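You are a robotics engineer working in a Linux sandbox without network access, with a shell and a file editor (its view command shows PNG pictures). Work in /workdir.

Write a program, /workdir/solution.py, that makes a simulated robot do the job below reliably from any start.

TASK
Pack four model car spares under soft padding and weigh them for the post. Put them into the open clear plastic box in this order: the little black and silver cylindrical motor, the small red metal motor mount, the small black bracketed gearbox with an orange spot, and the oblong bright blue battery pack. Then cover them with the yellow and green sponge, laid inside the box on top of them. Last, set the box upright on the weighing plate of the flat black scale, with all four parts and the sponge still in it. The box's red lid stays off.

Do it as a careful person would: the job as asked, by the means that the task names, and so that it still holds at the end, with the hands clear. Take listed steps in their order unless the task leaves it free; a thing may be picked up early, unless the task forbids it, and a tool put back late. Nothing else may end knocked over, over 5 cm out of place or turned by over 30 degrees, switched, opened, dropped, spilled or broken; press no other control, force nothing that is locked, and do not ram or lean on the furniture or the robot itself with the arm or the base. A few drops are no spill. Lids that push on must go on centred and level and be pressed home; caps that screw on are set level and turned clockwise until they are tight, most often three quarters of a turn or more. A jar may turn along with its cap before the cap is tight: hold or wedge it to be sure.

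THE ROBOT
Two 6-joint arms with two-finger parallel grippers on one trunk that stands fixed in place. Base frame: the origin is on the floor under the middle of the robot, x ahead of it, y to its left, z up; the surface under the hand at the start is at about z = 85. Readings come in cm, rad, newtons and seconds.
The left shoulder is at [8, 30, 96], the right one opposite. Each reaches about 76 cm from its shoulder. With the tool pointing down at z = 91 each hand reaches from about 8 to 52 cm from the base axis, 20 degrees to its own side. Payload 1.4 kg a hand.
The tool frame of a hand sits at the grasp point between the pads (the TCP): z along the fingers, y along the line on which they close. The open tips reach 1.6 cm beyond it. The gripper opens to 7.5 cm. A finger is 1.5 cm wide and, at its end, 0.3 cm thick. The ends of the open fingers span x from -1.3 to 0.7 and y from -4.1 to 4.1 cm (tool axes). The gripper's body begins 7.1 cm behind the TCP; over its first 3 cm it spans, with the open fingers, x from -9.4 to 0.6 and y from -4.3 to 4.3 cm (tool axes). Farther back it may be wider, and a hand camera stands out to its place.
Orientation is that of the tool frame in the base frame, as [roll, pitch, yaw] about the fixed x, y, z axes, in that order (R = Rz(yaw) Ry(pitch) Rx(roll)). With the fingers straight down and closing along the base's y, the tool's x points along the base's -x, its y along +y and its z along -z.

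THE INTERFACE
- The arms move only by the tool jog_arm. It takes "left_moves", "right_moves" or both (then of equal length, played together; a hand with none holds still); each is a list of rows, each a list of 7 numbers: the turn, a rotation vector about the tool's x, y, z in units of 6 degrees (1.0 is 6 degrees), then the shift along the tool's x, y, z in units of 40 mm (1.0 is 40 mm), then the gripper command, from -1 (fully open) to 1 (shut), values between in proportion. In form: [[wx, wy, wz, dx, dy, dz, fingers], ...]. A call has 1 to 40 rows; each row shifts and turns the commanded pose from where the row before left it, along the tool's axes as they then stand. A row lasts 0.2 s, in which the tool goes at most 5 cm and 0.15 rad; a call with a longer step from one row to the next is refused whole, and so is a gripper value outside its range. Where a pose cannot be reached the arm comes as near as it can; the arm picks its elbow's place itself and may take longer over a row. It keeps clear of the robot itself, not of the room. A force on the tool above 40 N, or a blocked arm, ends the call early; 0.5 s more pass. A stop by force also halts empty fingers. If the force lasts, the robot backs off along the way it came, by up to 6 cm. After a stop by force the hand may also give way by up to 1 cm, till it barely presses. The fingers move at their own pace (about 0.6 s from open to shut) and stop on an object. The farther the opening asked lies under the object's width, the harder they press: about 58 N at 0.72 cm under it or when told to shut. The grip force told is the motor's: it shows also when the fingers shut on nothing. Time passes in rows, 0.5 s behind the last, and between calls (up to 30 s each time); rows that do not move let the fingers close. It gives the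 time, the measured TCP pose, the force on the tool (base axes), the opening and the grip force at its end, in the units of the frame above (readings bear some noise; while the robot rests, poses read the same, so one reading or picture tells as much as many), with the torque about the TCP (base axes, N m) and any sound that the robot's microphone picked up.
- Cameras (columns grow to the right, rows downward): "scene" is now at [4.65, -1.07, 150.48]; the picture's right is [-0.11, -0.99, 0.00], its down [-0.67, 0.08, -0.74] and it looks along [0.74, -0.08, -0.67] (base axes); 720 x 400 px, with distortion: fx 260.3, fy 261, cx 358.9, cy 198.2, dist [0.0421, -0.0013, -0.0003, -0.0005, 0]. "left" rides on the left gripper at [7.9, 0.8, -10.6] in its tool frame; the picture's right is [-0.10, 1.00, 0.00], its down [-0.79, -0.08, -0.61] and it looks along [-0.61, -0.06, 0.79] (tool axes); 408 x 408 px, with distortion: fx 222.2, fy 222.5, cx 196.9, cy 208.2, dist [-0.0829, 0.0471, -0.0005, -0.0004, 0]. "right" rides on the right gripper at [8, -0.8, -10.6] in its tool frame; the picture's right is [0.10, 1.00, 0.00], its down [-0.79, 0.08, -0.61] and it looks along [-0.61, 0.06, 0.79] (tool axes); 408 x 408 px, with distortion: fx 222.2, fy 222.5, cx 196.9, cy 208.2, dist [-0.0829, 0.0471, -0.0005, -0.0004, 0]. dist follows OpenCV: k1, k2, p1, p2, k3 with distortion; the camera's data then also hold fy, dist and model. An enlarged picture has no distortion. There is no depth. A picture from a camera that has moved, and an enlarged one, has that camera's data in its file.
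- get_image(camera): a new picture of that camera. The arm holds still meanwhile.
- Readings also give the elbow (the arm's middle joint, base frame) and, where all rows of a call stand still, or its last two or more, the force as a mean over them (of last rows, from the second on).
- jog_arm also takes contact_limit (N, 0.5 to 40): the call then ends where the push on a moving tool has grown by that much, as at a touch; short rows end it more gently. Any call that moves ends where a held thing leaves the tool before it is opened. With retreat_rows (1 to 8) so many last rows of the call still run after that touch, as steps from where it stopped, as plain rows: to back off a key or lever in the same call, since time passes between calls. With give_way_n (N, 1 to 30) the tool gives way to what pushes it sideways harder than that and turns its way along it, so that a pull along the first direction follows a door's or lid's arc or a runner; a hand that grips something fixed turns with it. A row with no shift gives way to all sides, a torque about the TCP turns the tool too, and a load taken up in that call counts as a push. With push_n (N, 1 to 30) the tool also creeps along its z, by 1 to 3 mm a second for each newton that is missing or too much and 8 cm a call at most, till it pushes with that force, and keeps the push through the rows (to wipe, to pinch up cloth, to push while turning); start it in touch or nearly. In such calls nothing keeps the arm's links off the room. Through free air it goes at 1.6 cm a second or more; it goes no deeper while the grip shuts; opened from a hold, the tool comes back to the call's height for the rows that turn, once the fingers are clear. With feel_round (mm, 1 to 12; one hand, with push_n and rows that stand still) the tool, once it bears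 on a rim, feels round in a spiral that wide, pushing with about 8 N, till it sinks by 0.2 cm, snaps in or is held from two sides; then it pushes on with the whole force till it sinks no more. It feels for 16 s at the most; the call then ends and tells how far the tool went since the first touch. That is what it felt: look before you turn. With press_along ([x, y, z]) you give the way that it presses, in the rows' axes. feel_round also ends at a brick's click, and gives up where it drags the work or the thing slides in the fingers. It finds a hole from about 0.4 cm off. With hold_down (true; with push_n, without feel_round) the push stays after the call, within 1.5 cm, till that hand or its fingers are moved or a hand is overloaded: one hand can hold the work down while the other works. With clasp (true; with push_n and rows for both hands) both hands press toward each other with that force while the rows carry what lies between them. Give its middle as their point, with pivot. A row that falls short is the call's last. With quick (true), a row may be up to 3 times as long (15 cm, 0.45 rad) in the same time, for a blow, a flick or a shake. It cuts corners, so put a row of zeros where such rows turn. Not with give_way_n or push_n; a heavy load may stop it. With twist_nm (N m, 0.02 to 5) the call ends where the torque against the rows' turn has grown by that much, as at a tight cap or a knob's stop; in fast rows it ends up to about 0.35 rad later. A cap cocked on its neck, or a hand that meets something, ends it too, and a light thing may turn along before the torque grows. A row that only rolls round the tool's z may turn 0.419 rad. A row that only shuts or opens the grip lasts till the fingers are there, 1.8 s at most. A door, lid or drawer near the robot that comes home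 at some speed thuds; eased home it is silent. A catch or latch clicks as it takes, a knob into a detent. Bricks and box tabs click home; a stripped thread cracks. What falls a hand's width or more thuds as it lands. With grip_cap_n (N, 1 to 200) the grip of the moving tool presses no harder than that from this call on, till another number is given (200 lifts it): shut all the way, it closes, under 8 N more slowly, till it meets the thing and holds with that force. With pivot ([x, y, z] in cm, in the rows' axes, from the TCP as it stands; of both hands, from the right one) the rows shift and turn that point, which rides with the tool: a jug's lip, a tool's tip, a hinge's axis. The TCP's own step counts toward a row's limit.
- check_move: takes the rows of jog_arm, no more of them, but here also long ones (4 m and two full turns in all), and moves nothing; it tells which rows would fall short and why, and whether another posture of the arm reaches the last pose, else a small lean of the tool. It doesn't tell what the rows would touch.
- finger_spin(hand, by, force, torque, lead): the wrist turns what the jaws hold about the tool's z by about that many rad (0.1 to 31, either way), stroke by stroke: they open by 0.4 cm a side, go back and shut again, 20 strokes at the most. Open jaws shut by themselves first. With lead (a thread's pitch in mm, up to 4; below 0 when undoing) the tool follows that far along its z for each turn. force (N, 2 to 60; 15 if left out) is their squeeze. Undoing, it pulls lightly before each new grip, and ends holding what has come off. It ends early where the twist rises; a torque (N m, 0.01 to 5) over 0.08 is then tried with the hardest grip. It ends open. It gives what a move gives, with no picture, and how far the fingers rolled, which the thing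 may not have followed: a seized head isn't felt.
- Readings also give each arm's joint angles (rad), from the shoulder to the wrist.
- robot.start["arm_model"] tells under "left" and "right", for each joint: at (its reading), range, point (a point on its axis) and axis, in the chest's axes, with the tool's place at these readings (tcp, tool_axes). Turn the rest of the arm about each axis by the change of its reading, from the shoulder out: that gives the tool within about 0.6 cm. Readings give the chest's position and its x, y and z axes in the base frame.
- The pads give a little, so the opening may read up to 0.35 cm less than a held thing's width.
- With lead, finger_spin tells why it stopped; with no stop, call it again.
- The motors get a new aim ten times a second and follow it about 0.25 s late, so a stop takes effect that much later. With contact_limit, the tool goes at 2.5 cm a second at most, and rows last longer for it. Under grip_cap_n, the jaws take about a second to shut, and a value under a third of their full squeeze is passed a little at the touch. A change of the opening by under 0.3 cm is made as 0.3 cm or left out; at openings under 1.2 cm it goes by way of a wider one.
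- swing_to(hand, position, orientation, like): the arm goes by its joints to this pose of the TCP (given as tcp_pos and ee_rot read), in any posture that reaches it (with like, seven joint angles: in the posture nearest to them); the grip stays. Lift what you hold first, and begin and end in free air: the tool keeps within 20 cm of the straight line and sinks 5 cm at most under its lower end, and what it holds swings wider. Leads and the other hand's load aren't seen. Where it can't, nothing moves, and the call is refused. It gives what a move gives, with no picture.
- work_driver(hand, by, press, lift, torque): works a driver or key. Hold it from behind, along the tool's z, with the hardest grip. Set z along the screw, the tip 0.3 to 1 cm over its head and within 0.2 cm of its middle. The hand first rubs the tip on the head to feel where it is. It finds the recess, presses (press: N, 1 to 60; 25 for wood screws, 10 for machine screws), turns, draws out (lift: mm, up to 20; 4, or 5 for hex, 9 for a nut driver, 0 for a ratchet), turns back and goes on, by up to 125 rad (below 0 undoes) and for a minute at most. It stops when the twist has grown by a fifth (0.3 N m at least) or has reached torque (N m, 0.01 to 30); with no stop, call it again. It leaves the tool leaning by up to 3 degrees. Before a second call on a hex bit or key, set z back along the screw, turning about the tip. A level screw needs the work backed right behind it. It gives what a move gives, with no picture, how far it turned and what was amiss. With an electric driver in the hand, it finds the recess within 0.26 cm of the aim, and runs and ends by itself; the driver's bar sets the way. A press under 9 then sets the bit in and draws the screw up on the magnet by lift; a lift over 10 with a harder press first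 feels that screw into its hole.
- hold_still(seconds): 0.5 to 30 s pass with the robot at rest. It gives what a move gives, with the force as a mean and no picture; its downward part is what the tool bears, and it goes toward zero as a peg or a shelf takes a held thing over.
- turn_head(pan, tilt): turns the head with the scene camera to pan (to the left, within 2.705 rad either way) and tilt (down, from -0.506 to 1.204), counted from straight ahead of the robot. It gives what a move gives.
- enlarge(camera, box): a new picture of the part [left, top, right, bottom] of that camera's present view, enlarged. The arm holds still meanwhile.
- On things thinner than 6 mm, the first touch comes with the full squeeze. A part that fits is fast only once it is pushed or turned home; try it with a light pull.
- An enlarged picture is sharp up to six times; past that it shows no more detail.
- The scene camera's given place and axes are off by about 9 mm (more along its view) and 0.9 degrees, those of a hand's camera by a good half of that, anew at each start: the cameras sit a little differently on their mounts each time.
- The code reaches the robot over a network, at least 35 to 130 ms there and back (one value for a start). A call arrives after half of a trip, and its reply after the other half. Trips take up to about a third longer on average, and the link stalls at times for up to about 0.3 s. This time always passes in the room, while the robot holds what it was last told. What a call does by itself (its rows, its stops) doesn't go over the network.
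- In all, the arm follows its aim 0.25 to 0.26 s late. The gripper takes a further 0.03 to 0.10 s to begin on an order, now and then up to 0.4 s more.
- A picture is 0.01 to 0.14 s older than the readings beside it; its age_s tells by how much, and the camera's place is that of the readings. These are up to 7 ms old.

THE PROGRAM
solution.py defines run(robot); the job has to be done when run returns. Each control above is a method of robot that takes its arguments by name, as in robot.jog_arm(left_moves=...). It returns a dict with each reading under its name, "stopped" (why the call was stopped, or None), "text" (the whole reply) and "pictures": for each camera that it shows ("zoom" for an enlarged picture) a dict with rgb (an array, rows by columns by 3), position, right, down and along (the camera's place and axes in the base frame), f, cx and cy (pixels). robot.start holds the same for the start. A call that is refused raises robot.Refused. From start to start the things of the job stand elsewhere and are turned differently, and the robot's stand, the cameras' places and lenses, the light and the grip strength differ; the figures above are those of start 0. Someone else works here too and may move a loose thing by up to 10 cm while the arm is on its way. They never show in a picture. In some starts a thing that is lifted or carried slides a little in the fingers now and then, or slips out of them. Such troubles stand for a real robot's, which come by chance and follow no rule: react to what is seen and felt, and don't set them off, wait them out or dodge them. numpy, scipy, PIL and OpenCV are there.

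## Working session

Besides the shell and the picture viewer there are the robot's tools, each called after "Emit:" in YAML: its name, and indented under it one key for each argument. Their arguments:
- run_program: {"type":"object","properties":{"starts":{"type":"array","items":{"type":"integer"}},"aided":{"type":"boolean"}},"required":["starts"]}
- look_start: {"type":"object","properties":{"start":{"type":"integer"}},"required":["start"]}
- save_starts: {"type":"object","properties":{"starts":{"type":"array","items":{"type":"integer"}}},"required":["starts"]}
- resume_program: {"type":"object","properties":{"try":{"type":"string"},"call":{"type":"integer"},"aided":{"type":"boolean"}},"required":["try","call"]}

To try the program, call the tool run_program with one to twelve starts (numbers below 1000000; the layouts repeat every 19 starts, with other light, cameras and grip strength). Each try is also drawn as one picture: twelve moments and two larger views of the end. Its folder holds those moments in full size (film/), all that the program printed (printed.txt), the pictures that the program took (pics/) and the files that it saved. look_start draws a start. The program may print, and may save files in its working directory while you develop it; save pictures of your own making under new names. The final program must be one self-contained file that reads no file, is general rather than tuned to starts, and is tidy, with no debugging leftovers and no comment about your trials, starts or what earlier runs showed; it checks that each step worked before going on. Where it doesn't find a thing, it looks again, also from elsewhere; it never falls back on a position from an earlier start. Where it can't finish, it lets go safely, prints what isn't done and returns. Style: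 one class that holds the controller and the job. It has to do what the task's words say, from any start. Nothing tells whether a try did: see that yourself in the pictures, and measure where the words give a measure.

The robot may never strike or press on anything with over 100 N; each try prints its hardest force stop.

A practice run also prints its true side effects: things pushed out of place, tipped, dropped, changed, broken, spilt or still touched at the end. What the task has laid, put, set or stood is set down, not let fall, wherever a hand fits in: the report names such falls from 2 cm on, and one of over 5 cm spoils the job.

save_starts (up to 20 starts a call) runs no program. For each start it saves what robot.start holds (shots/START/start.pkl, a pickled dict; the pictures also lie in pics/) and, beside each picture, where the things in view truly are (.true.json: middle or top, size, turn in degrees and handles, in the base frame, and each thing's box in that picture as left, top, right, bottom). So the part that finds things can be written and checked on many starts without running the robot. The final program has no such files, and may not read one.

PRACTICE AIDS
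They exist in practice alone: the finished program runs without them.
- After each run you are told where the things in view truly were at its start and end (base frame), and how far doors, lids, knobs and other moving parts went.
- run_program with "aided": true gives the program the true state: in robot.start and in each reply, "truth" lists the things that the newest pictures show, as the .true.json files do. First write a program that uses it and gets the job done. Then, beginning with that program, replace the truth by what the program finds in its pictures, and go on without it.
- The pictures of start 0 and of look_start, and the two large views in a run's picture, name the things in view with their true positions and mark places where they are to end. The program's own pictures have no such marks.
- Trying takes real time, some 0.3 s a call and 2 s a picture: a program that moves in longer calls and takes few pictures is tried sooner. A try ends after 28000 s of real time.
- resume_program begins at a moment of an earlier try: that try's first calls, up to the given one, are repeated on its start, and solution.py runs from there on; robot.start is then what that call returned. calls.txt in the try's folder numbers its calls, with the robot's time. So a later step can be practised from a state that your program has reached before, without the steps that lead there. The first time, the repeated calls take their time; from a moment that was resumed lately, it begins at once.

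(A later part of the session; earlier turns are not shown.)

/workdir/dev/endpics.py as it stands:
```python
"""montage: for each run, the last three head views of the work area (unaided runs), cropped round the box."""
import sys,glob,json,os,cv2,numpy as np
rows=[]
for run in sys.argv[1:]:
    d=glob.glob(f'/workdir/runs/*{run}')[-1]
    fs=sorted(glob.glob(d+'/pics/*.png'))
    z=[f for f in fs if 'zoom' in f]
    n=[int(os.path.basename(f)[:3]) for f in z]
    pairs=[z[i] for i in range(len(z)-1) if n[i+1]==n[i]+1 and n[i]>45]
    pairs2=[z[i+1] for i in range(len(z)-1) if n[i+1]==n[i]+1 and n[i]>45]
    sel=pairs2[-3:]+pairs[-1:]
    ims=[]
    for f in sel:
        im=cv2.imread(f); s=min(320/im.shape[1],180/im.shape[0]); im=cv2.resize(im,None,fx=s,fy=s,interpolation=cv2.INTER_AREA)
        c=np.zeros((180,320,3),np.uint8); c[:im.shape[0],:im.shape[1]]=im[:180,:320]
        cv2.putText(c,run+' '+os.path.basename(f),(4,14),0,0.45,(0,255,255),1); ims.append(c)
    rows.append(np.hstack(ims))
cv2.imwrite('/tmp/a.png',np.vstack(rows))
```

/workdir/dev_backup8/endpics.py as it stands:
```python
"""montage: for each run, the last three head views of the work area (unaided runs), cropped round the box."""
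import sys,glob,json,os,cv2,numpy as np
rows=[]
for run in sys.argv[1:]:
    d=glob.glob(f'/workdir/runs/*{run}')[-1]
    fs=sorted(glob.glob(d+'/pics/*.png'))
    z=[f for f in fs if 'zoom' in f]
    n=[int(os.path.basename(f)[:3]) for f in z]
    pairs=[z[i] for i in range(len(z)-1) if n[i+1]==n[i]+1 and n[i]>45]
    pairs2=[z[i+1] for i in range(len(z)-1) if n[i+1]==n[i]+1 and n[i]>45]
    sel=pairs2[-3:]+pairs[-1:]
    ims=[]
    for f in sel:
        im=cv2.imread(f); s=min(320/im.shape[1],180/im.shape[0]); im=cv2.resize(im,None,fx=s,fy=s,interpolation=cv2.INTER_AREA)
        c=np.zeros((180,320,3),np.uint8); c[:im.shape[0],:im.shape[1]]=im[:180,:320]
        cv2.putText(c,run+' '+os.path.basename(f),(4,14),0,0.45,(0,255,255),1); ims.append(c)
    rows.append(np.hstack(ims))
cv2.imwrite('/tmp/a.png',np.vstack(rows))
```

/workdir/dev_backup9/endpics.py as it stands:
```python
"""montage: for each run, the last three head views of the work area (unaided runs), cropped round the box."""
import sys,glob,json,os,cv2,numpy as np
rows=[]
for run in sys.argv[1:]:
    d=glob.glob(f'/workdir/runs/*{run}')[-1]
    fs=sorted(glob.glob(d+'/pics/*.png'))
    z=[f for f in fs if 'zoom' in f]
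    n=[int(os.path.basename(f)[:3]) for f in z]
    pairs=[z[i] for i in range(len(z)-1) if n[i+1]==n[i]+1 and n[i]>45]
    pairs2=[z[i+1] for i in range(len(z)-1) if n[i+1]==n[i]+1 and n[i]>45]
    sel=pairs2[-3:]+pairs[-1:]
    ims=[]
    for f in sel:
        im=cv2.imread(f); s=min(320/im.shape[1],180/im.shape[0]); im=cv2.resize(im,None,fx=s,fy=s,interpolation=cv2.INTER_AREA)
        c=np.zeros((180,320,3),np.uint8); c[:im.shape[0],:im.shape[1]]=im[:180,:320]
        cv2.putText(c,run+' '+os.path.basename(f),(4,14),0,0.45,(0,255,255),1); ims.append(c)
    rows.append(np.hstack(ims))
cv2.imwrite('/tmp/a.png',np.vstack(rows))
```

View /tmp/a.png

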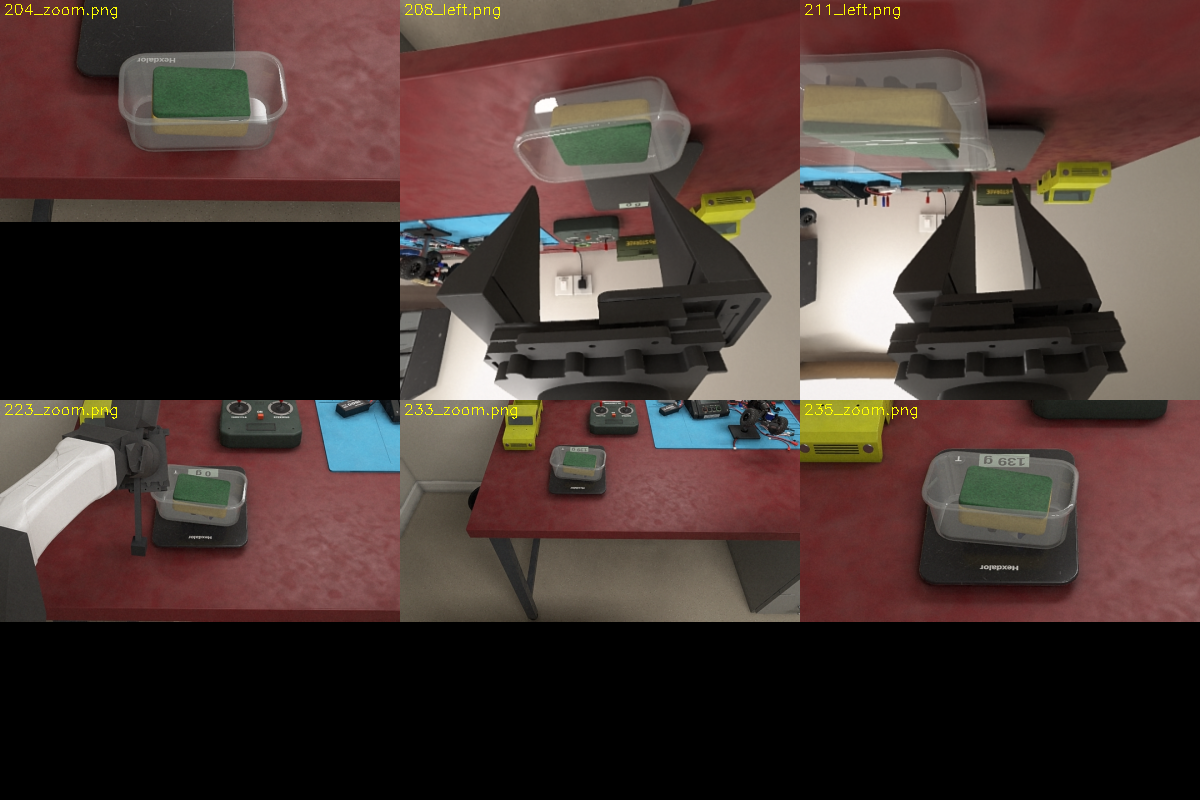

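Emit:
run_program:
  starts: [51023,62114,73305,84496,95687,106878,218069,329260,440451,551642,662833,774024]

```text
start 51023: the program ran to its end; ended at 406 s after 223 calls; force stops 0; side effects: none; picture: runs/044_start51023/film.png
truly, at the start (base frame, cm): brushless motor middle [39.1, 13.3, 85.8], turned 94.0 degrees; food box middle [40.0, -10.0, 88.0], turned -90.0 degrees; motor mount middle [40.6, 1.9, 85.5], turned 33.0 degrees; small bracketed gearbox middle [49.7, 18.8, 85.6], turned -138.0 degrees; small battery pack middle [48.8, 13.8, 85.5], turned 75.0 degrees; sponge middle [43.4, -33.8, 86.6]; scale pan top [54.2, -10.0, 86.8], turned 90.0 degrees; scale middle [56.0, -10.0, 85.9], turned 90.0 degrees; scale tare button middle [64.6, -4.5, 86.9], slid to -0.0 (shut 0.0, open 0.2); pickup body shell middle [78.9, 10.5, 88.8], turned -90.0 degrees
truly, at the end (base frame, cm): brushless motor middle [54.9, -6.2, 88.0], turned 103.0 degrees; food box middle [54.2, -9.3, 89.8], turned -89.0 degrees; motor mount middle [56.3, -9.0, 87.7], turned 89.0 degrees; small bracketed gearbox middle [53.5, -8.7, 87.8], turned -101.0 degrees; small battery pack middle [54.6, -11.3, 87.7], turned 169.0 degrees; sponge middle [54.4, -8.7, 90.2]; scale pan top [54.2, -10.0, 86.8], turned 90.0 degrees
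truly, parts that move: scale tare button slides from 0 (shut) to 2 (open) mm: -0 at the start, -0 to -0 on the way, -0 at the end; throttle stick turns from 0 (shut) to 25 (open) degrees: 0 at the start, 0 to 0 on the way, 0 at the end; radio power switch slides from 0 (shut) to 10 (open) mm: 0 at the start, 0 to 0 on the way, 0 at the end; front right wheel turns from 0 (shut) to 360 (open) degrees: -0 at the start, -0 to -0 on the way, -0 at the end; battery strap turns from 0 (shut) to 180 (open) degrees: 180 at the start, 180 to 180 on the way, 180 at the end; front left wheel turns from 0 (shut) to 360 (open) degrees: -0 at the start, -0 to -0 on the way, -0 at the end; charger mode key slides from 0 (shut) to 1 (open) mm: -0 at the start, -0 to -0 on the way, -0 at the end; steering stick turns from 0 (shut) to 25 (open) degrees: -0 at the start, -0 to -0 on the way, -0 at the end

start 62114: the program ran to its end; ended at 418 s after 228 calls; force stops 0; side effects: none; picture: runs/044_start62114/film.png
truly, at the start (base frame, cm): brushless motor middle [43.4, 23.5, 85.8], turned 148.0 degrees; food box middle [45.0, -5.0, 88.0], turned -90.0 degrees; motor mount middle [39.1, 6.9, 85.5], turned -172.0 degrees; small bracketed gearbox middle [60.9, 10.2, 85.6], turned -84.0 degrees; small battery pack middle [48.4, 21.4, 85.5], turned 104.0 degrees; sponge middle [50.9, -34.9, 86.6]; scale pan top [59.2, -5.0, 86.8], turned 90.0 degrees; scale middle [61.0, -5.0, 85.9], turned 90.0 degrees; scale tare button middle [69.6, 0.5, 86.9], slid to -0.0 (shut 0.0, open 0.2); front right wheel middle [73.1, -58.0, 96.6], turned to -0.0 degrees (shut 0.0, open 360.0); light kit lead middle [74.3, -58.5, 85.9], turned -90.0 degrees
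truly, at the end (base frame, cm): brushless motor middle [59.9, -0.9, 88.0], turned 99.0 degrees; food box middle [59.3, -4.3, 89.8], turned -89.0 degrees; motor mount middle [61.1, -4.0, 87.7], turned -90.0 degrees; small bracketed gearbox middle [59.0, -3.1, 87.8], turned -96.0 degrees; small battery pack middle [58.9, -5.7, 87.7], turned 156.0 degrees; sponge middle [59.4, -4.3, 90.1]; scale pan top [59.2, -5.0, 86.8], turned 90.0 degrees
truly, parts that move: scale tare button slides from 0 (shut) to 2 (open) mm: -0 at the start, -0 to -0 on the way, -0 at the end; front right wheel turns from 0 (shut) to 360 (open) degrees: -0 at the start, -0 to -0 on the way, -0 at the end; throttle stick turns from 0 (shut) to 25 (open) degrees: 0 at the start, 0 to 0 on the way, 0 at the end; radio power switch slides from 0 (shut) to 10 (open) mm: 0 at the start, 0 to 0 on the way, 0 at the end; steering stick turns from 0 (shut) to 25 (open) degrees: -0 at the start, -0 to -0 on the way, -0 at the end; battery strap turns from 0 (shut) to 180 (open) degrees: 180 at the start, 180 to 180 on the way, 180 at the end; front left wheel turns from 0 (shut) to 360 (open) degrees: -0 at the start, -0 to -0 on the way, -0 at the end

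start 73305: the program ran to its end; ended at 350 s after 197 calls; force stops 0; side effects: none; picture: runs/044_start73305/film.png
truly, at the start (base frame, cm): brushless motor middle [43.4, 23.5, 85.8], turned 148.0 degrees; food box middle [45.0, -5.0, 88.0], turned -90.0 degrees; motor mount middle [39.1, 6.9, 85.5], turned -172.0 degrees; small bracketed gearbox middle [60.9, 10.2, 85.6], turned -84.0 degrees; small battery pack middle [48.4, 21.4, 85.5], turned 104.0 degrees; sponge middle [50.9, -34.9, 86.6]; scale pan top [59.2, -5.0, 86.8], turned 90.0 degrees; scale middle [61.0, -5.0, 85.9], turned 90.0 degrees; scale tare button middle [69.6, 0.5, 86.9], slid to -0.0 (shut 0.0, open 0.2); front right wheel middle [73.1, -58.0, 96.6], turned to -0.0 degrees (shut 0.0, open 360.0); light kit lead middle [74.3, -58.5, 85.9], turned -90.0 degrees
truly, at the end (base frame, cm): brushless motor middle [59.6, -1.4, 88.0], turned 99.0 degrees; food box middle [59.2, -4.6, 89.8], turned -90.0 degrees; motor mount middle [61.2, -3.4, 87.7], turned -99.0 degrees; small bracketed gearbox middle [58.2, -3.9, 87.8], turned -100.0 degrees; small battery pack middle [59.1, -6.6, 87.7], turned 168.0 degrees; sponge middle [59.2, -4.7, 90.1]; scale pan top [59.2, -5.0, 86.8], turned 90.0 degrees
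truly, parts that move: scale tare button slides from 0 (shut) to 2 (open) mm: -0 at the start, -0 to -0 on the way, -0 at the end; front right wheel turns from 0 (shut) to 360 (open) degrees: -0 at the start, -0 to -0 on the way, -0 at the end; throttle stick turns from 0 (shut) to 25 (open) degrees: 0 at the start, 0 to 0 on the way, 0 at the end; radio power switch slides from 0 (shut) to 10 (open) mm: 0 at the start, 0 to 0 on the way, 0 at the end; front left wheel turns from 0 (shut) to 360 (open) degrees: -0 at the start, -0 to -0 on the way, -0 at the end; battery strap turns from 0 (shut) to 180 (open) degrees: 180 at the start, 180 to 180 on the way, 180 at the end; steering tie rod turns from 0 (shut) to 30 (open) degrees: -0 at the start, -0 to -0 on the way, -0 at the end; left steering knuckle turns from 0 (shut) to 28 (open) degrees: 0 at the start, 0 to 0 on the way, 0 at the end

start 84496: the program ran to its end; ended at 368 s after 206 calls; force stops 0; side effects: none; picture: runs/044_start84496/film.png
truly, at the start (base frame, cm): brushless motor middle [43.4, 23.5, 85.8], turned 148.0 degrees; food box middle [45.0, -5.0, 88.0], turned -90.0 degrees; motor mount middle [39.1, 6.9, 85.5], turned -172.0 degrees; small bracketed gearbox middle [60.9, 10.2, 85.6], turned -84.0 degrees; small battery pack middle [48.4, 21.4, 85.5], turned 104.0 degrees; sponge middle [50.9, -34.9, 86.6]; scale pan top [59.2, -5.0, 86.8], turned 90.0 degrees; scale middle [61.0, -5.0, 85.9], turned 90.0 degrees; scale tare button middle [69.6, 0.5, 86.9], slid to -0.0 (shut 0.0, open 0.2); front right wheel middle [73.1, -58.0, 96.6], turned to -0.0 degrees (shut 0.0, open 360.0); light kit lead middle [74.3, -58.5, 85.9], turned -90.0 degrees
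truly, at the end (base frame, cm): brushless motor middle [60.3, -1.5, 88.0], turned 99.0 degrees; food box middle [59.6, -4.7, 89.8], turned -90.0 degrees; motor mount middle [61.4, -4.9, 87.7], turned -91.0 degrees; small bracketed gearbox middle [58.2, -4.5, 88.1], turned -3.0 degrees; small battery pack middle [59.4, -7.0, 87.7], turned 178.0 degrees; sponge middle [59.7, -5.0, 90.6]; scale pan top [59.2, -5.0, 86.8], turned 90.0 degrees
truly, parts that move: scale tare button slides from 0 (shut) to 2 (open) mm: -0 at the start, -0 to -0 on the way, -0 at the end; front right wheel turns from 0 (shut) to 360 (open) degrees: -0 at the start, -0 to -0 on the way, -0 at the end; throttle stick turns from 0 (shut) to 25 (open) degrees: 0 at the start, 0 to 0 on the way, 0 at the end; radio power switch slides from 0 (shut) to 10 (open) mm: 0 at the start, 0 to 0 on the way, 0 at the end; steering stick turns from 0 (shut) to 25 (open) degrees: -0 at the start, -0 to -0 on the way, -0 at the end; battery strap turns from 0 (shut) to 180 (open) degrees: 180 at the start, 180 to 180 on the way, 180 at the end; front left wheel turns from 0 (shut) to 360 (open) degrees: -0 at the start, -0 to -0 on the way, -0 at the end

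start 95687: the program ran to its end; ended at 356 s after 204 calls; force stops 0; side effects: none; picture: runs/044_start95687/film.png
truly, at the start (base frame, cm): brushless motor middle [43.4, 23.5, 85.8], turned 148.0 degrees; food box middle [45.0, -5.0, 88.0], turned -90.0 degrees; motor mount middle [39.1, 6.9, 85.5], turned -172.0 degrees; small bracketed gearbox middle [60.9, 10.2, 85.6], turned -84.0 degrees; small battery pack middle [48.4, 21.4, 85.5], turned 104.0 degrees; sponge middle [50.9, -34.9, 86.6]; scale pan top [59.2, -5.0, 86.8], turned 90.0 degrees; scale middle [61.0, -5.0, 85.9], turned 90.0 degrees; scale tare button middle [69.6, 0.5, 86.9], slid to -0.0 (shut 0.0, open 0.2); front right wheel middle [73.1, -58.0, 96.6], turned to -0.0 degrees (shut 0.0, open 360.0); light kit lead middle [74.3, -58.5, 85.9], turned -90.0 degrees
truly, at the end (base frame, cm): brushless motor middle [59.5, -1.6, 88.0], turned 100.0 degrees; food box middle [59.1, -4.7, 89.8], turned -89.0 degrees; motor mount middle [61.2, -3.9, 87.7], turned -101.0 degrees; small bracketed gearbox middle [58.6, -4.3, 87.8], turned -95.0 degrees; small battery pack middle [59.3, -6.7, 87.7], turned 169.0 degrees; sponge middle [59.2, -4.8, 90.1]; scale pan top [59.2, -5.0, 86.8], turned 90.0 degrees
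truly, parts that move: scale tare button slides from 0 (shut) to 2 (open) mm: -0 at the start, -0 to -0 on the way, -0 at the end; front right wheel turns from 0 (shut) to 360 (open) degrees: -0 at the start, -0 to -0 on the way, -0 at the end; throttle stick turns from 0 (shut) to 25 (open) degrees: 0 at the start, 0 to 0 on the way, 0 at the end; radio power switch slides from 0 (shut) to 10 (open) mm: 0 at the start, 0 to 0 on the way, 0 at the end; steering stick turns from 0 (shut) to 25 (open) degrees: -0 at the start, -0 to -0 on the way, -0 at the end; battery strap turns from 0 (shut) to 180 (open) degrees: 180 at the start, 180 to 180 on the way, 180 at the end; front left wheel turns from 0 (shut) to 360 (open) degrees: -0 at the start, -0 to -0 on the way, -0 at the end

start 106878: the program ran to its end; ended at 366 s after 201 calls; force stops 0; side effects: none; picture: runs/044_start106878/film.png
truly, at the start (base frame, cm): brushless motor middle [43.4, 23.5, 85.8], turned 148.0 degrees; food box middle [45.0, -5.0, 88.0], turned -90.0 degrees; motor mount middle [39.1, 6.9, 85.5], turned -172.0 degrees; small bracketed gearbox middle [60.9, 10.2, 85.6], turned -84.0 degrees; small battery pack middle [48.4, 21.4, 85.5], turned 104.0 degrees; sponge middle [50.9, -34.9, 86.6]; scale pan top [59.2, -5.0, 86.8], turned 90.0 degrees; scale middle [61.0, -5.0, 85.9], turned 90.0 degrees; scale tare button middle [69.6, 0.5, 86.9], slid to -0.0 (shut 0.0, open 0.2); front right wheel middle [73.1, -58.0, 96.6], turned to -0.0 degrees (shut 0.0, open 360.0); light kit lead middle [74.3, -58.5, 85.9], turned -90.0 degrees
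truly, at the end (base frame, cm): brushless motor middle [60.0, -1.4, 88.0], turned 99.0 degrees; food box middle [59.3, -4.6, 89.8], turned -90.0 degrees; motor mount middle [61.3, -4.0, 87.7], turned -105.0 degrees; small bracketed gearbox middle [58.9, -3.9, 87.8], turned -95.0 degrees; small battery pack middle [59.4, -6.5, 87.7], turned 168.0 degrees; sponge middle [59.4, -5.0, 90.1]; scale pan top [59.2, -5.0, 86.8], turned 90.0 degrees
truly, parts that move: scale tare button slides from 0 (shut) to 2 (open) mm: -0 at the start, -0 to -0 on the way, -0 at the end; front right wheel turns from 0 (shut) to 360 (open) degrees: -0 at the start, -0 to -0 on the way, -0 at the end; throttle stick turns from 0 (shut) to 25 (open) degrees: 0 at the start, 0 to 0 on the way, 0 at the end; radio power switch slides from 0 (shut) to 10 (open) mm: 0 at the start, 0 to 0 on the way, 0 at the end; front left wheel turns from 0 (shut) to 360 (open) degrees: -0 at the start, -0 to -0 on the way, -0 at the end; battery strap turns from 0 (shut) to 180 (open) degrees: 180 at the start, 180 to 180 on the way, 180 at the end; steering tie rod turns from 0 (shut) to 30 (open) degrees: -0 at the start, -0 to -0 on the way, -0 at the end; left steering knuckle turns from 0 (shut) to 28 (open) degrees: 0 at the start, 0 to 0 on the way, 0 at the end

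start 218069: the program ran to its end; ended at 350 s after 204 calls; force stops 0; side effects: none; picture: runs/044_start218069/film.png
truly, at the start (base frame, cm): brushless motor middle [46.0, 7.6, 85.8], turned -134.0 degrees; food box middle [45.0, -5.0, 88.0], turned -90.0 degrees; motor mount middle [45.1, 16.7, 85.5], turned 132.0 degrees; small bracketed gearbox middle [56.1, 12.0, 85.6], turned -178.0 degrees; small battery pack middle [57.2, 21.6, 85.5], turned 117.0 degrees; sponge middle [49.4, -30.2, 86.6]; scale pan top [59.2, -5.0, 86.8], turned 90.0 degrees; scale middle [61.0, -5.0, 85.9], turned 90.0 degrees; scale tare button middle [69.6, 0.5, 86.9], slid to -0.0 (shut 0.0, open 0.2); front right wheel middle [73.1, -58.0, 96.6], turned to -0.0 degrees (shut 0.0, open 360.0); light kit lead middle [74.3, -58.5, 85.9], turned -90.0 degrees
truly, at the end (base frame, cm): brushless motor middle [59.8, -1.3, 88.0], turned -88.0 degrees; food box middle [59.5, -4.4, 89.8], turned -90.0 degrees; motor mount middle [61.5, -4.1, 87.7], turned 88.0 degrees; small bracketed gearbox middle [58.3, -4.1, 87.8], turned -172.0 degrees; small battery pack middle [59.5, -6.6, 87.7], turned 166.0 degrees; sponge middle [59.4, -4.4, 90.1]; scale pan top [59.2, -5.0, 86.8], turned 90.0 degrees
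truly, parts that move: scale tare button slides from 0 (shut) to 2 (open) mm: -0 at the start, -0 to -0 on the way, -0 at the end; front right wheel turns from 0 (shut) to 360 (open) degrees: -0 at the start, -0 to -0 on the way, -0 at the end; throttle stick turns from 0 (shut) to 25 (open) degrees: 0 at the start, 0 to 0 on the way, 0 at the end; radio power switch slides from 0 (shut) to 10 (open) mm: 0 at the start, 0 to 0 on the way, 0 at the end; steering stick turns from 0 (shut) to 25 (open) degrees: -0 at the start, -0 to -0 on the way, -0 at the end; battery strap turns from 0 (shut) to 180 (open) degrees: 180 at the start, 180 to 180 on the way, 180 at the end; front left wheel turns from 0 (shut) to 360 (open) degrees: -0 at the start, -0 to -0 on the way, -0 at the end; rear right wheel turns from 0 (shut) to 360 (open) degrees: -0 at the start, -0 to -0 on the way, -0 at the end

start 329260: the program ran to its end; ended at 384 s after 212 calls; force stops 0; side effects: none; picture: runs/044_start329260/film.png
truly, at the start (base frame, cm): brushless motor middle [57.4, 11.1, 85.8], turned 32.0 degrees; food box middle [45.0, -10.0, 88.0], turned -90.0 degrees; motor mount middle [42.1, 2.0, 85.5], turned 152.0 degrees; small bracketed gearbox middle [60.0, 17.2, 85.6], turned -13.0 degrees; small battery pack middle [42.7, 12.8, 85.5], turned 138.0 degrees; sponge middle [58.0, -32.8, 86.6]; scale pan top [59.2, -10.0, 86.8], turned 90.0 degrees; scale middle [61.0, -10.0, 85.9], turned 90.0 degrees; scale tare button middle [69.6, -4.5, 86.9], slid to -0.0 (shut 0.0, open 0.2)
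truly, at the end (base frame, cm): brushless motor middle [59.8, -6.5, 88.0], turned 76.0 degrees; food box middle [59.1, -9.3, 89.8], turned -90.0 degrees; motor mount middle [61.4, -9.2, 87.7], turned 178.0 degrees; small bracketed gearbox middle [57.4, -9.7, 87.8], turned -3.0 degrees; small battery pack middle [59.2, -11.9, 87.7], turned 173.0 degrees; sponge middle [59.0, -9.5, 90.1]; scale pan top [59.2, -10.0, 86.8], turned 90.0 degrees
truly, parts that move: scale tare button slides from 0 (shut) to 2 (open) mm: -0 at the start, -0 to -0 on the way, -0 at the end; front right wheel turns from 0 (shut) to 360 (open) degrees: -0 at the start, -0 to -0 on the way, -0 at the end; front left wheel turns from 0 (shut) to 360 (open) degrees: -0 at the start, -0 to -0 on the way, -0 at the end; battery strap turns from 0 (shut) to 180 (open) degrees: 180 at the start, 180 to 180 on the way, 180 at the end; radio power switch slides from 0 (shut) to 10 (open) mm: 0 at the start, 0 to 0 on the way, 0 at the end; throttle stick turns from 0 (shut) to 25 (open) degrees: 0 at the start, 0 to 0 on the way, 0 at the end; steering stick turns from 0 (shut) to 25 (open) degrees: -0 at the start, -0 to -0 on the way, -0 at the end; steering tie rod turns from 0 (shut) to 30 (open) degrees: -0 at the start, -0 to -0 on the way, -0 at the end

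start 440451: the program ran to its end; ended at 351 s after 206 calls; force stops 0; side effects: none; picture: runs/044_start440451/film.png
truly, at the start (base frame, cm): brushless motor middle [48.3, 22.8, 85.8], turned -52.0 degrees; food box middle [45.0, -5.0, 88.0], turned -90.0 degrees; motor mount middle [42.4, 15.9, 85.5], turned -90.0 degrees; small bracketed gearbox middle [56.0, 21.8, 85.6], turned -77.0 degrees; small battery pack middle [42.8, 22.3, 85.5], turned -126.0 degrees; sponge middle [50.9, -28.2, 86.6]; scale pan top [59.2, -5.0, 86.8], turned 90.0 degrees; scale middle [61.0, -5.0, 85.9], turned 90.0 degrees; scale tare button middle [69.6, 0.5, 86.9], slid to -0.0 (shut 0.0, open 0.2); front right wheel middle [73.1, -58.0, 96.6], turned to -0.0 degrees (shut 0.0, open 360.0); light kit lead middle [74.3, -58.5, 85.9], turned -90.0 degrees
truly, at the end (base frame, cm): brushless motor middle [60.1, -1.4, 88.0], turned -80.0 degrees; food box middle [59.6, -4.8, 89.8], turned -91.0 degrees; motor mount middle [61.6, -4.0, 87.7], turned -107.0 degrees; small bracketed gearbox middle [58.9, -3.6, 87.8], turned -102.0 degrees; small battery pack middle [59.9, -6.2, 87.7], turned 167.0 degrees; sponge middle [59.6, -4.5, 90.1]
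truly, parts that move: scale tare button slides from 0 (shut) to 2 (open) mm: -0 at the start, -0 to -0 on the way, -0 at the end; front right wheel turns from 0 (shut) to 360 (open) degrees: -0 at the start, -0 to -0 on the way, -0 at the end; throttle stick turns from 0 (shut) to 25 (open) degrees: 0 at the start, 0 to 0 on the way, 0 at the end; front left wheel turns from 0 (shut) to 360 (open) degrees: -0 at the start, -0 to -0 on the way, -0 at the end; battery strap turns from 0 (shut) to 180 (open) degrees: 180 at the start, 180 to 180 on the way, 180 at the end; steering tie rod turns from 0 (shut) to 30 (open) degrees: -0 at the start, -0 to -0 on the way, -0 at the end; steering servo arm turns from 0 (shut) to 30 (open) degrees: 0 at the start, 0 to 0 on the way, 0 at the end; radio power switch slides from 0 (shut) to 10 (open) mm: 0 at the start, 0 to 0 on the way, 0 at the end

start 551642: the program ran to its end; ended at 358 s after 202 calls; force stops 0; side effects: none; picture: runs/044_start551642/film.png
truly, at the start (base frame, cm): brushless motor middle [45.4, 19.0, 85.8], turned -7.0 degrees; food box middle [45.0, -5.0, 88.0], turned -90.0 degrees; motor mount middle [52.9, 7.5, 85.5], turned -45.0 degrees; small bracketed gearbox middle [47.1, 11.4, 85.6], turned 54.0 degrees; small battery pack middle [61.3, 20.5, 85.5], turned -165.0 degrees; sponge middle [56.4, -29.2, 86.6]; scale pan top [59.2, -5.0, 86.8], turned 90.0 degrees; scale middle [61.0, -5.0, 85.9], turned 90.0 degrees; scale tare button middle [69.6, 0.5, 86.9], slid to -0.0 (shut 0.0, open 0.2); front right wheel middle [73.1, -58.0, 96.6], turned to -0.0 degrees (shut 0.0, open 360.0)
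truly, at the end (base frame, cm): brushless motor middle [59.0, -0.9, 88.0], turned 101.0 degrees; food box middle [58.8, -4.1, 89.8], turned -90.0 degrees; motor mount middle [60.9, -4.2, 87.7], turned 0.0 degrees; small bracketed gearbox middle [57.9, -3.1, 87.8], turned 96.0 degrees; small battery pack middle [58.6, -6.4, 87.7], turned 176.0 degrees; sponge middle [59.1, -3.7, 90.2]; scale pan top [59.2, -5.0, 86.8], turned 90.0 degrees
truly, parts that move: scale tare button slides from 0 (shut) to 2 (open) mm: -0 at the start, -0 to -0 on the way, -0 at the end; front right wheel turns from 0 (shut) to 360 (open) degrees: -0 at the start, -0 to -0 on the way, -0 at the end; throttle stick turns from 0 (shut) to 25 (open) degrees: 0 at the start, 0 to 0 on the way, 0 at the end; radio power switch slides from 0 (shut) to 10 (open) mm: 0 at the start, 0 to 0 on the way, 0 at the end; steering tie rod turns from 0 (shut) to 30 (open) degrees: -0 at the start, -0 to -0 on the way, -0 at the end; battery strap turns from 0 (shut) to 180 (open) degrees: 180 at the start, 180 to 180 on the way, 180 at the end; front left wheel turns from 0 (shut) to 360 (open) degrees: -0 at the start, -0 to -0 on the way, -0 at the end; left steering knuckle turns from 0 (shut) to 28 (open) degrees: 0 at the start, 0 to 0 on the way, 0 at the end

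start 662833: the program ran to its end; ended at 400 s after 221 calls; force stops 0; side effects: none; picture: runs/044_start662833/film.png
truly, at the start (base frame, cm): brushless motor middle [44.9, 7.2, 85.8], turned -99.0 degrees; food box middle [45.0, -5.0, 88.0], turned -90.0 degrees; motor mount middle [39.9, 13.1, 85.5], turned -113.0 degrees; small bracketed gearbox middle [55.6, 19.1, 85.6], turned -6.0 degrees; small battery pack middle [64.0, 18.4, 85.5], turned -2.0 degrees; sponge middle [60.9, -21.1, 86.6]; scale pan top [59.2, -5.0, 86.8], turned 90.0 degrees; scale middle [61.0, -5.0, 85.9], turned 90.0 degrees; scale tare button middle [69.6, 0.5, 86.9], slid to -0.0 (shut 0.0, open 0.2); front right wheel middle [73.1, -58.0, 96.6], turned to -0.0 degrees (shut 0.0, open 360.0); light kit lead middle [74.3, -58.5, 85.9], turned -90.0 degrees
truly, at the end (base frame, cm): brushless motor middle [59.5, -1.6, 88.0], turned -81.0 degrees; food box middle [59.1, -4.4, 89.8], turned -89.0 degrees; motor mount middle [61.3, -4.5, 87.7], turned -79.0 degrees; small bracketed gearbox middle [58.2, -4.7, 87.8], turned 3.0 degrees; small battery pack middle [59.3, -7.3, 87.7], turned -4.0 degrees; sponge middle [59.2, -4.7, 90.1]; scale pan top [59.2, -5.0, 86.8], turned 90.0 degrees
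truly, parts that move: scale tare button slides from 0 (shut) to 2 (open) mm: -0 at the start, -0 to -0 on the way, -0 at the end; front right wheel turns from 0 (shut) to 360 (open) degrees: -0 at the start, -0 to -0 on the way, -0 at the end; throttle stick turns from 0 (shut) to 25 (open) degrees: 0 at the start, 0 to 0 on the way, 0 at the end; radio power switch slides from 0 (shut) to 10 (open) mm: 0 at the start, 0 to 0 on the way, 0 at the end; battery strap turns from 0 (shut) to 180 (open) degrees: 180 at the start, 180 to 180 on the way, 180 at the end; steering tie rod turns from 0 (shut) to 30 (open) degrees: -0 at the start, -0 to -0 on the way, -0 at the end; left steering knuckle turns from 0 (shut) to 28 (open) degrees: 0 at the start, 0 to 0 on the way, 0 at the end; front left wheel turns from 0 (shut) to 360 (open) degrees: -0 at the start, -0 to -0 on the way, -0 at the end

start 774024: the program ran to its end; ended at 384 s after 212 calls; force stops 0; side effects: none; picture: runs/044_start774024/film.png
truly, at the start (base frame, cm): brushless motor middle [43.1, 16.8, 85.8], turned 4.0 degrees; food box middle [45.0, -5.0, 88.0], turned -90.0 degrees; motor mount middle [55.8, 19.7, 85.5], turned -108.0 degrees; small bracketed gearbox middle [60.4, 9.4, 85.6], turned 109.0 degrees; small battery pack middle [45.0, 9.3, 85.5], turned 174.0 degrees; sponge middle [50.8, -23.1, 86.6]; scale pan top [59.2, -5.0, 86.8], turned 90.0 degrees; scale middle [61.0, -5.0, 85.9], turned 90.0 degrees; scale tare button middle [69.6, 0.5, 86.9], slid to -0.0 (shut 0.0, open 0.2); front right wheel middle [73.1, -58.0, 96.6], turned to -0.0 degrees (shut 0.0, open 360.0); light kit lead middle [74.3, -58.5, 85.9], turned -90.0 degrees
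truly, at the end (base frame, cm): brushless motor middle [59.5, -1.2, 88.0], turned 100.0 degrees; food box middle [59.1, -4.6, 89.8], turned -88.0 degrees; motor mount middle [60.5, -3.3, 87.7], turned -111.0 degrees; small bracketed gearbox middle [58.6, -3.5, 87.8], turned 97.0 degrees; small battery pack middle [59.4, -6.7, 87.7], turned 167.0 degrees; sponge middle [59.2, -4.2, 90.2]; scale pan top [59.2, -5.0, 86.8], turned 90.0 degrees
truly, parts that move: scale tare button slides from 0 (shut) to 2 (open) mm: -0 at the start, -0 to -0 on the way, -0 at the end; front right wheel turns from 0 (shut) to 360 (open) degrees: -0 at the start, -0 to -0 on the way, -0 at the end; front left wheel turns from 0 (shut) to 360 (open) degrees: -0 at the start, -0 to -0 on the way, -0 at the end; battery strap turns from 0 (shut) to 180 (open) degrees: 180 at the start, 180 to 180 on the way, 180 at the end; steering tie rod turns from 0 (shut) to 30 (open) degrees: -0 at the start, -0 to -0 on the way, -0 at the end; left steering knuckle turns from 0 (shut) to 28 (open) degrees: 0 at the start, 0 to 0 on the way, 0 at the end; radio power switch slides from 0 (shut) to 10 (open) mm: 0 at the start, 0 to 0 on the way, 0 at the end; throttle stick turns from 0 (shut) to 25 (open) degrees: 0 at the start, 0 to 0 on the way, 0 at the end
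```

```bash
cd /workdir/dev; python endpics.py 044_start84496 044_start51023 044_start62114 044_start662833; cat ../runs/044_*/printed.txt
```

```text
(no output)
```

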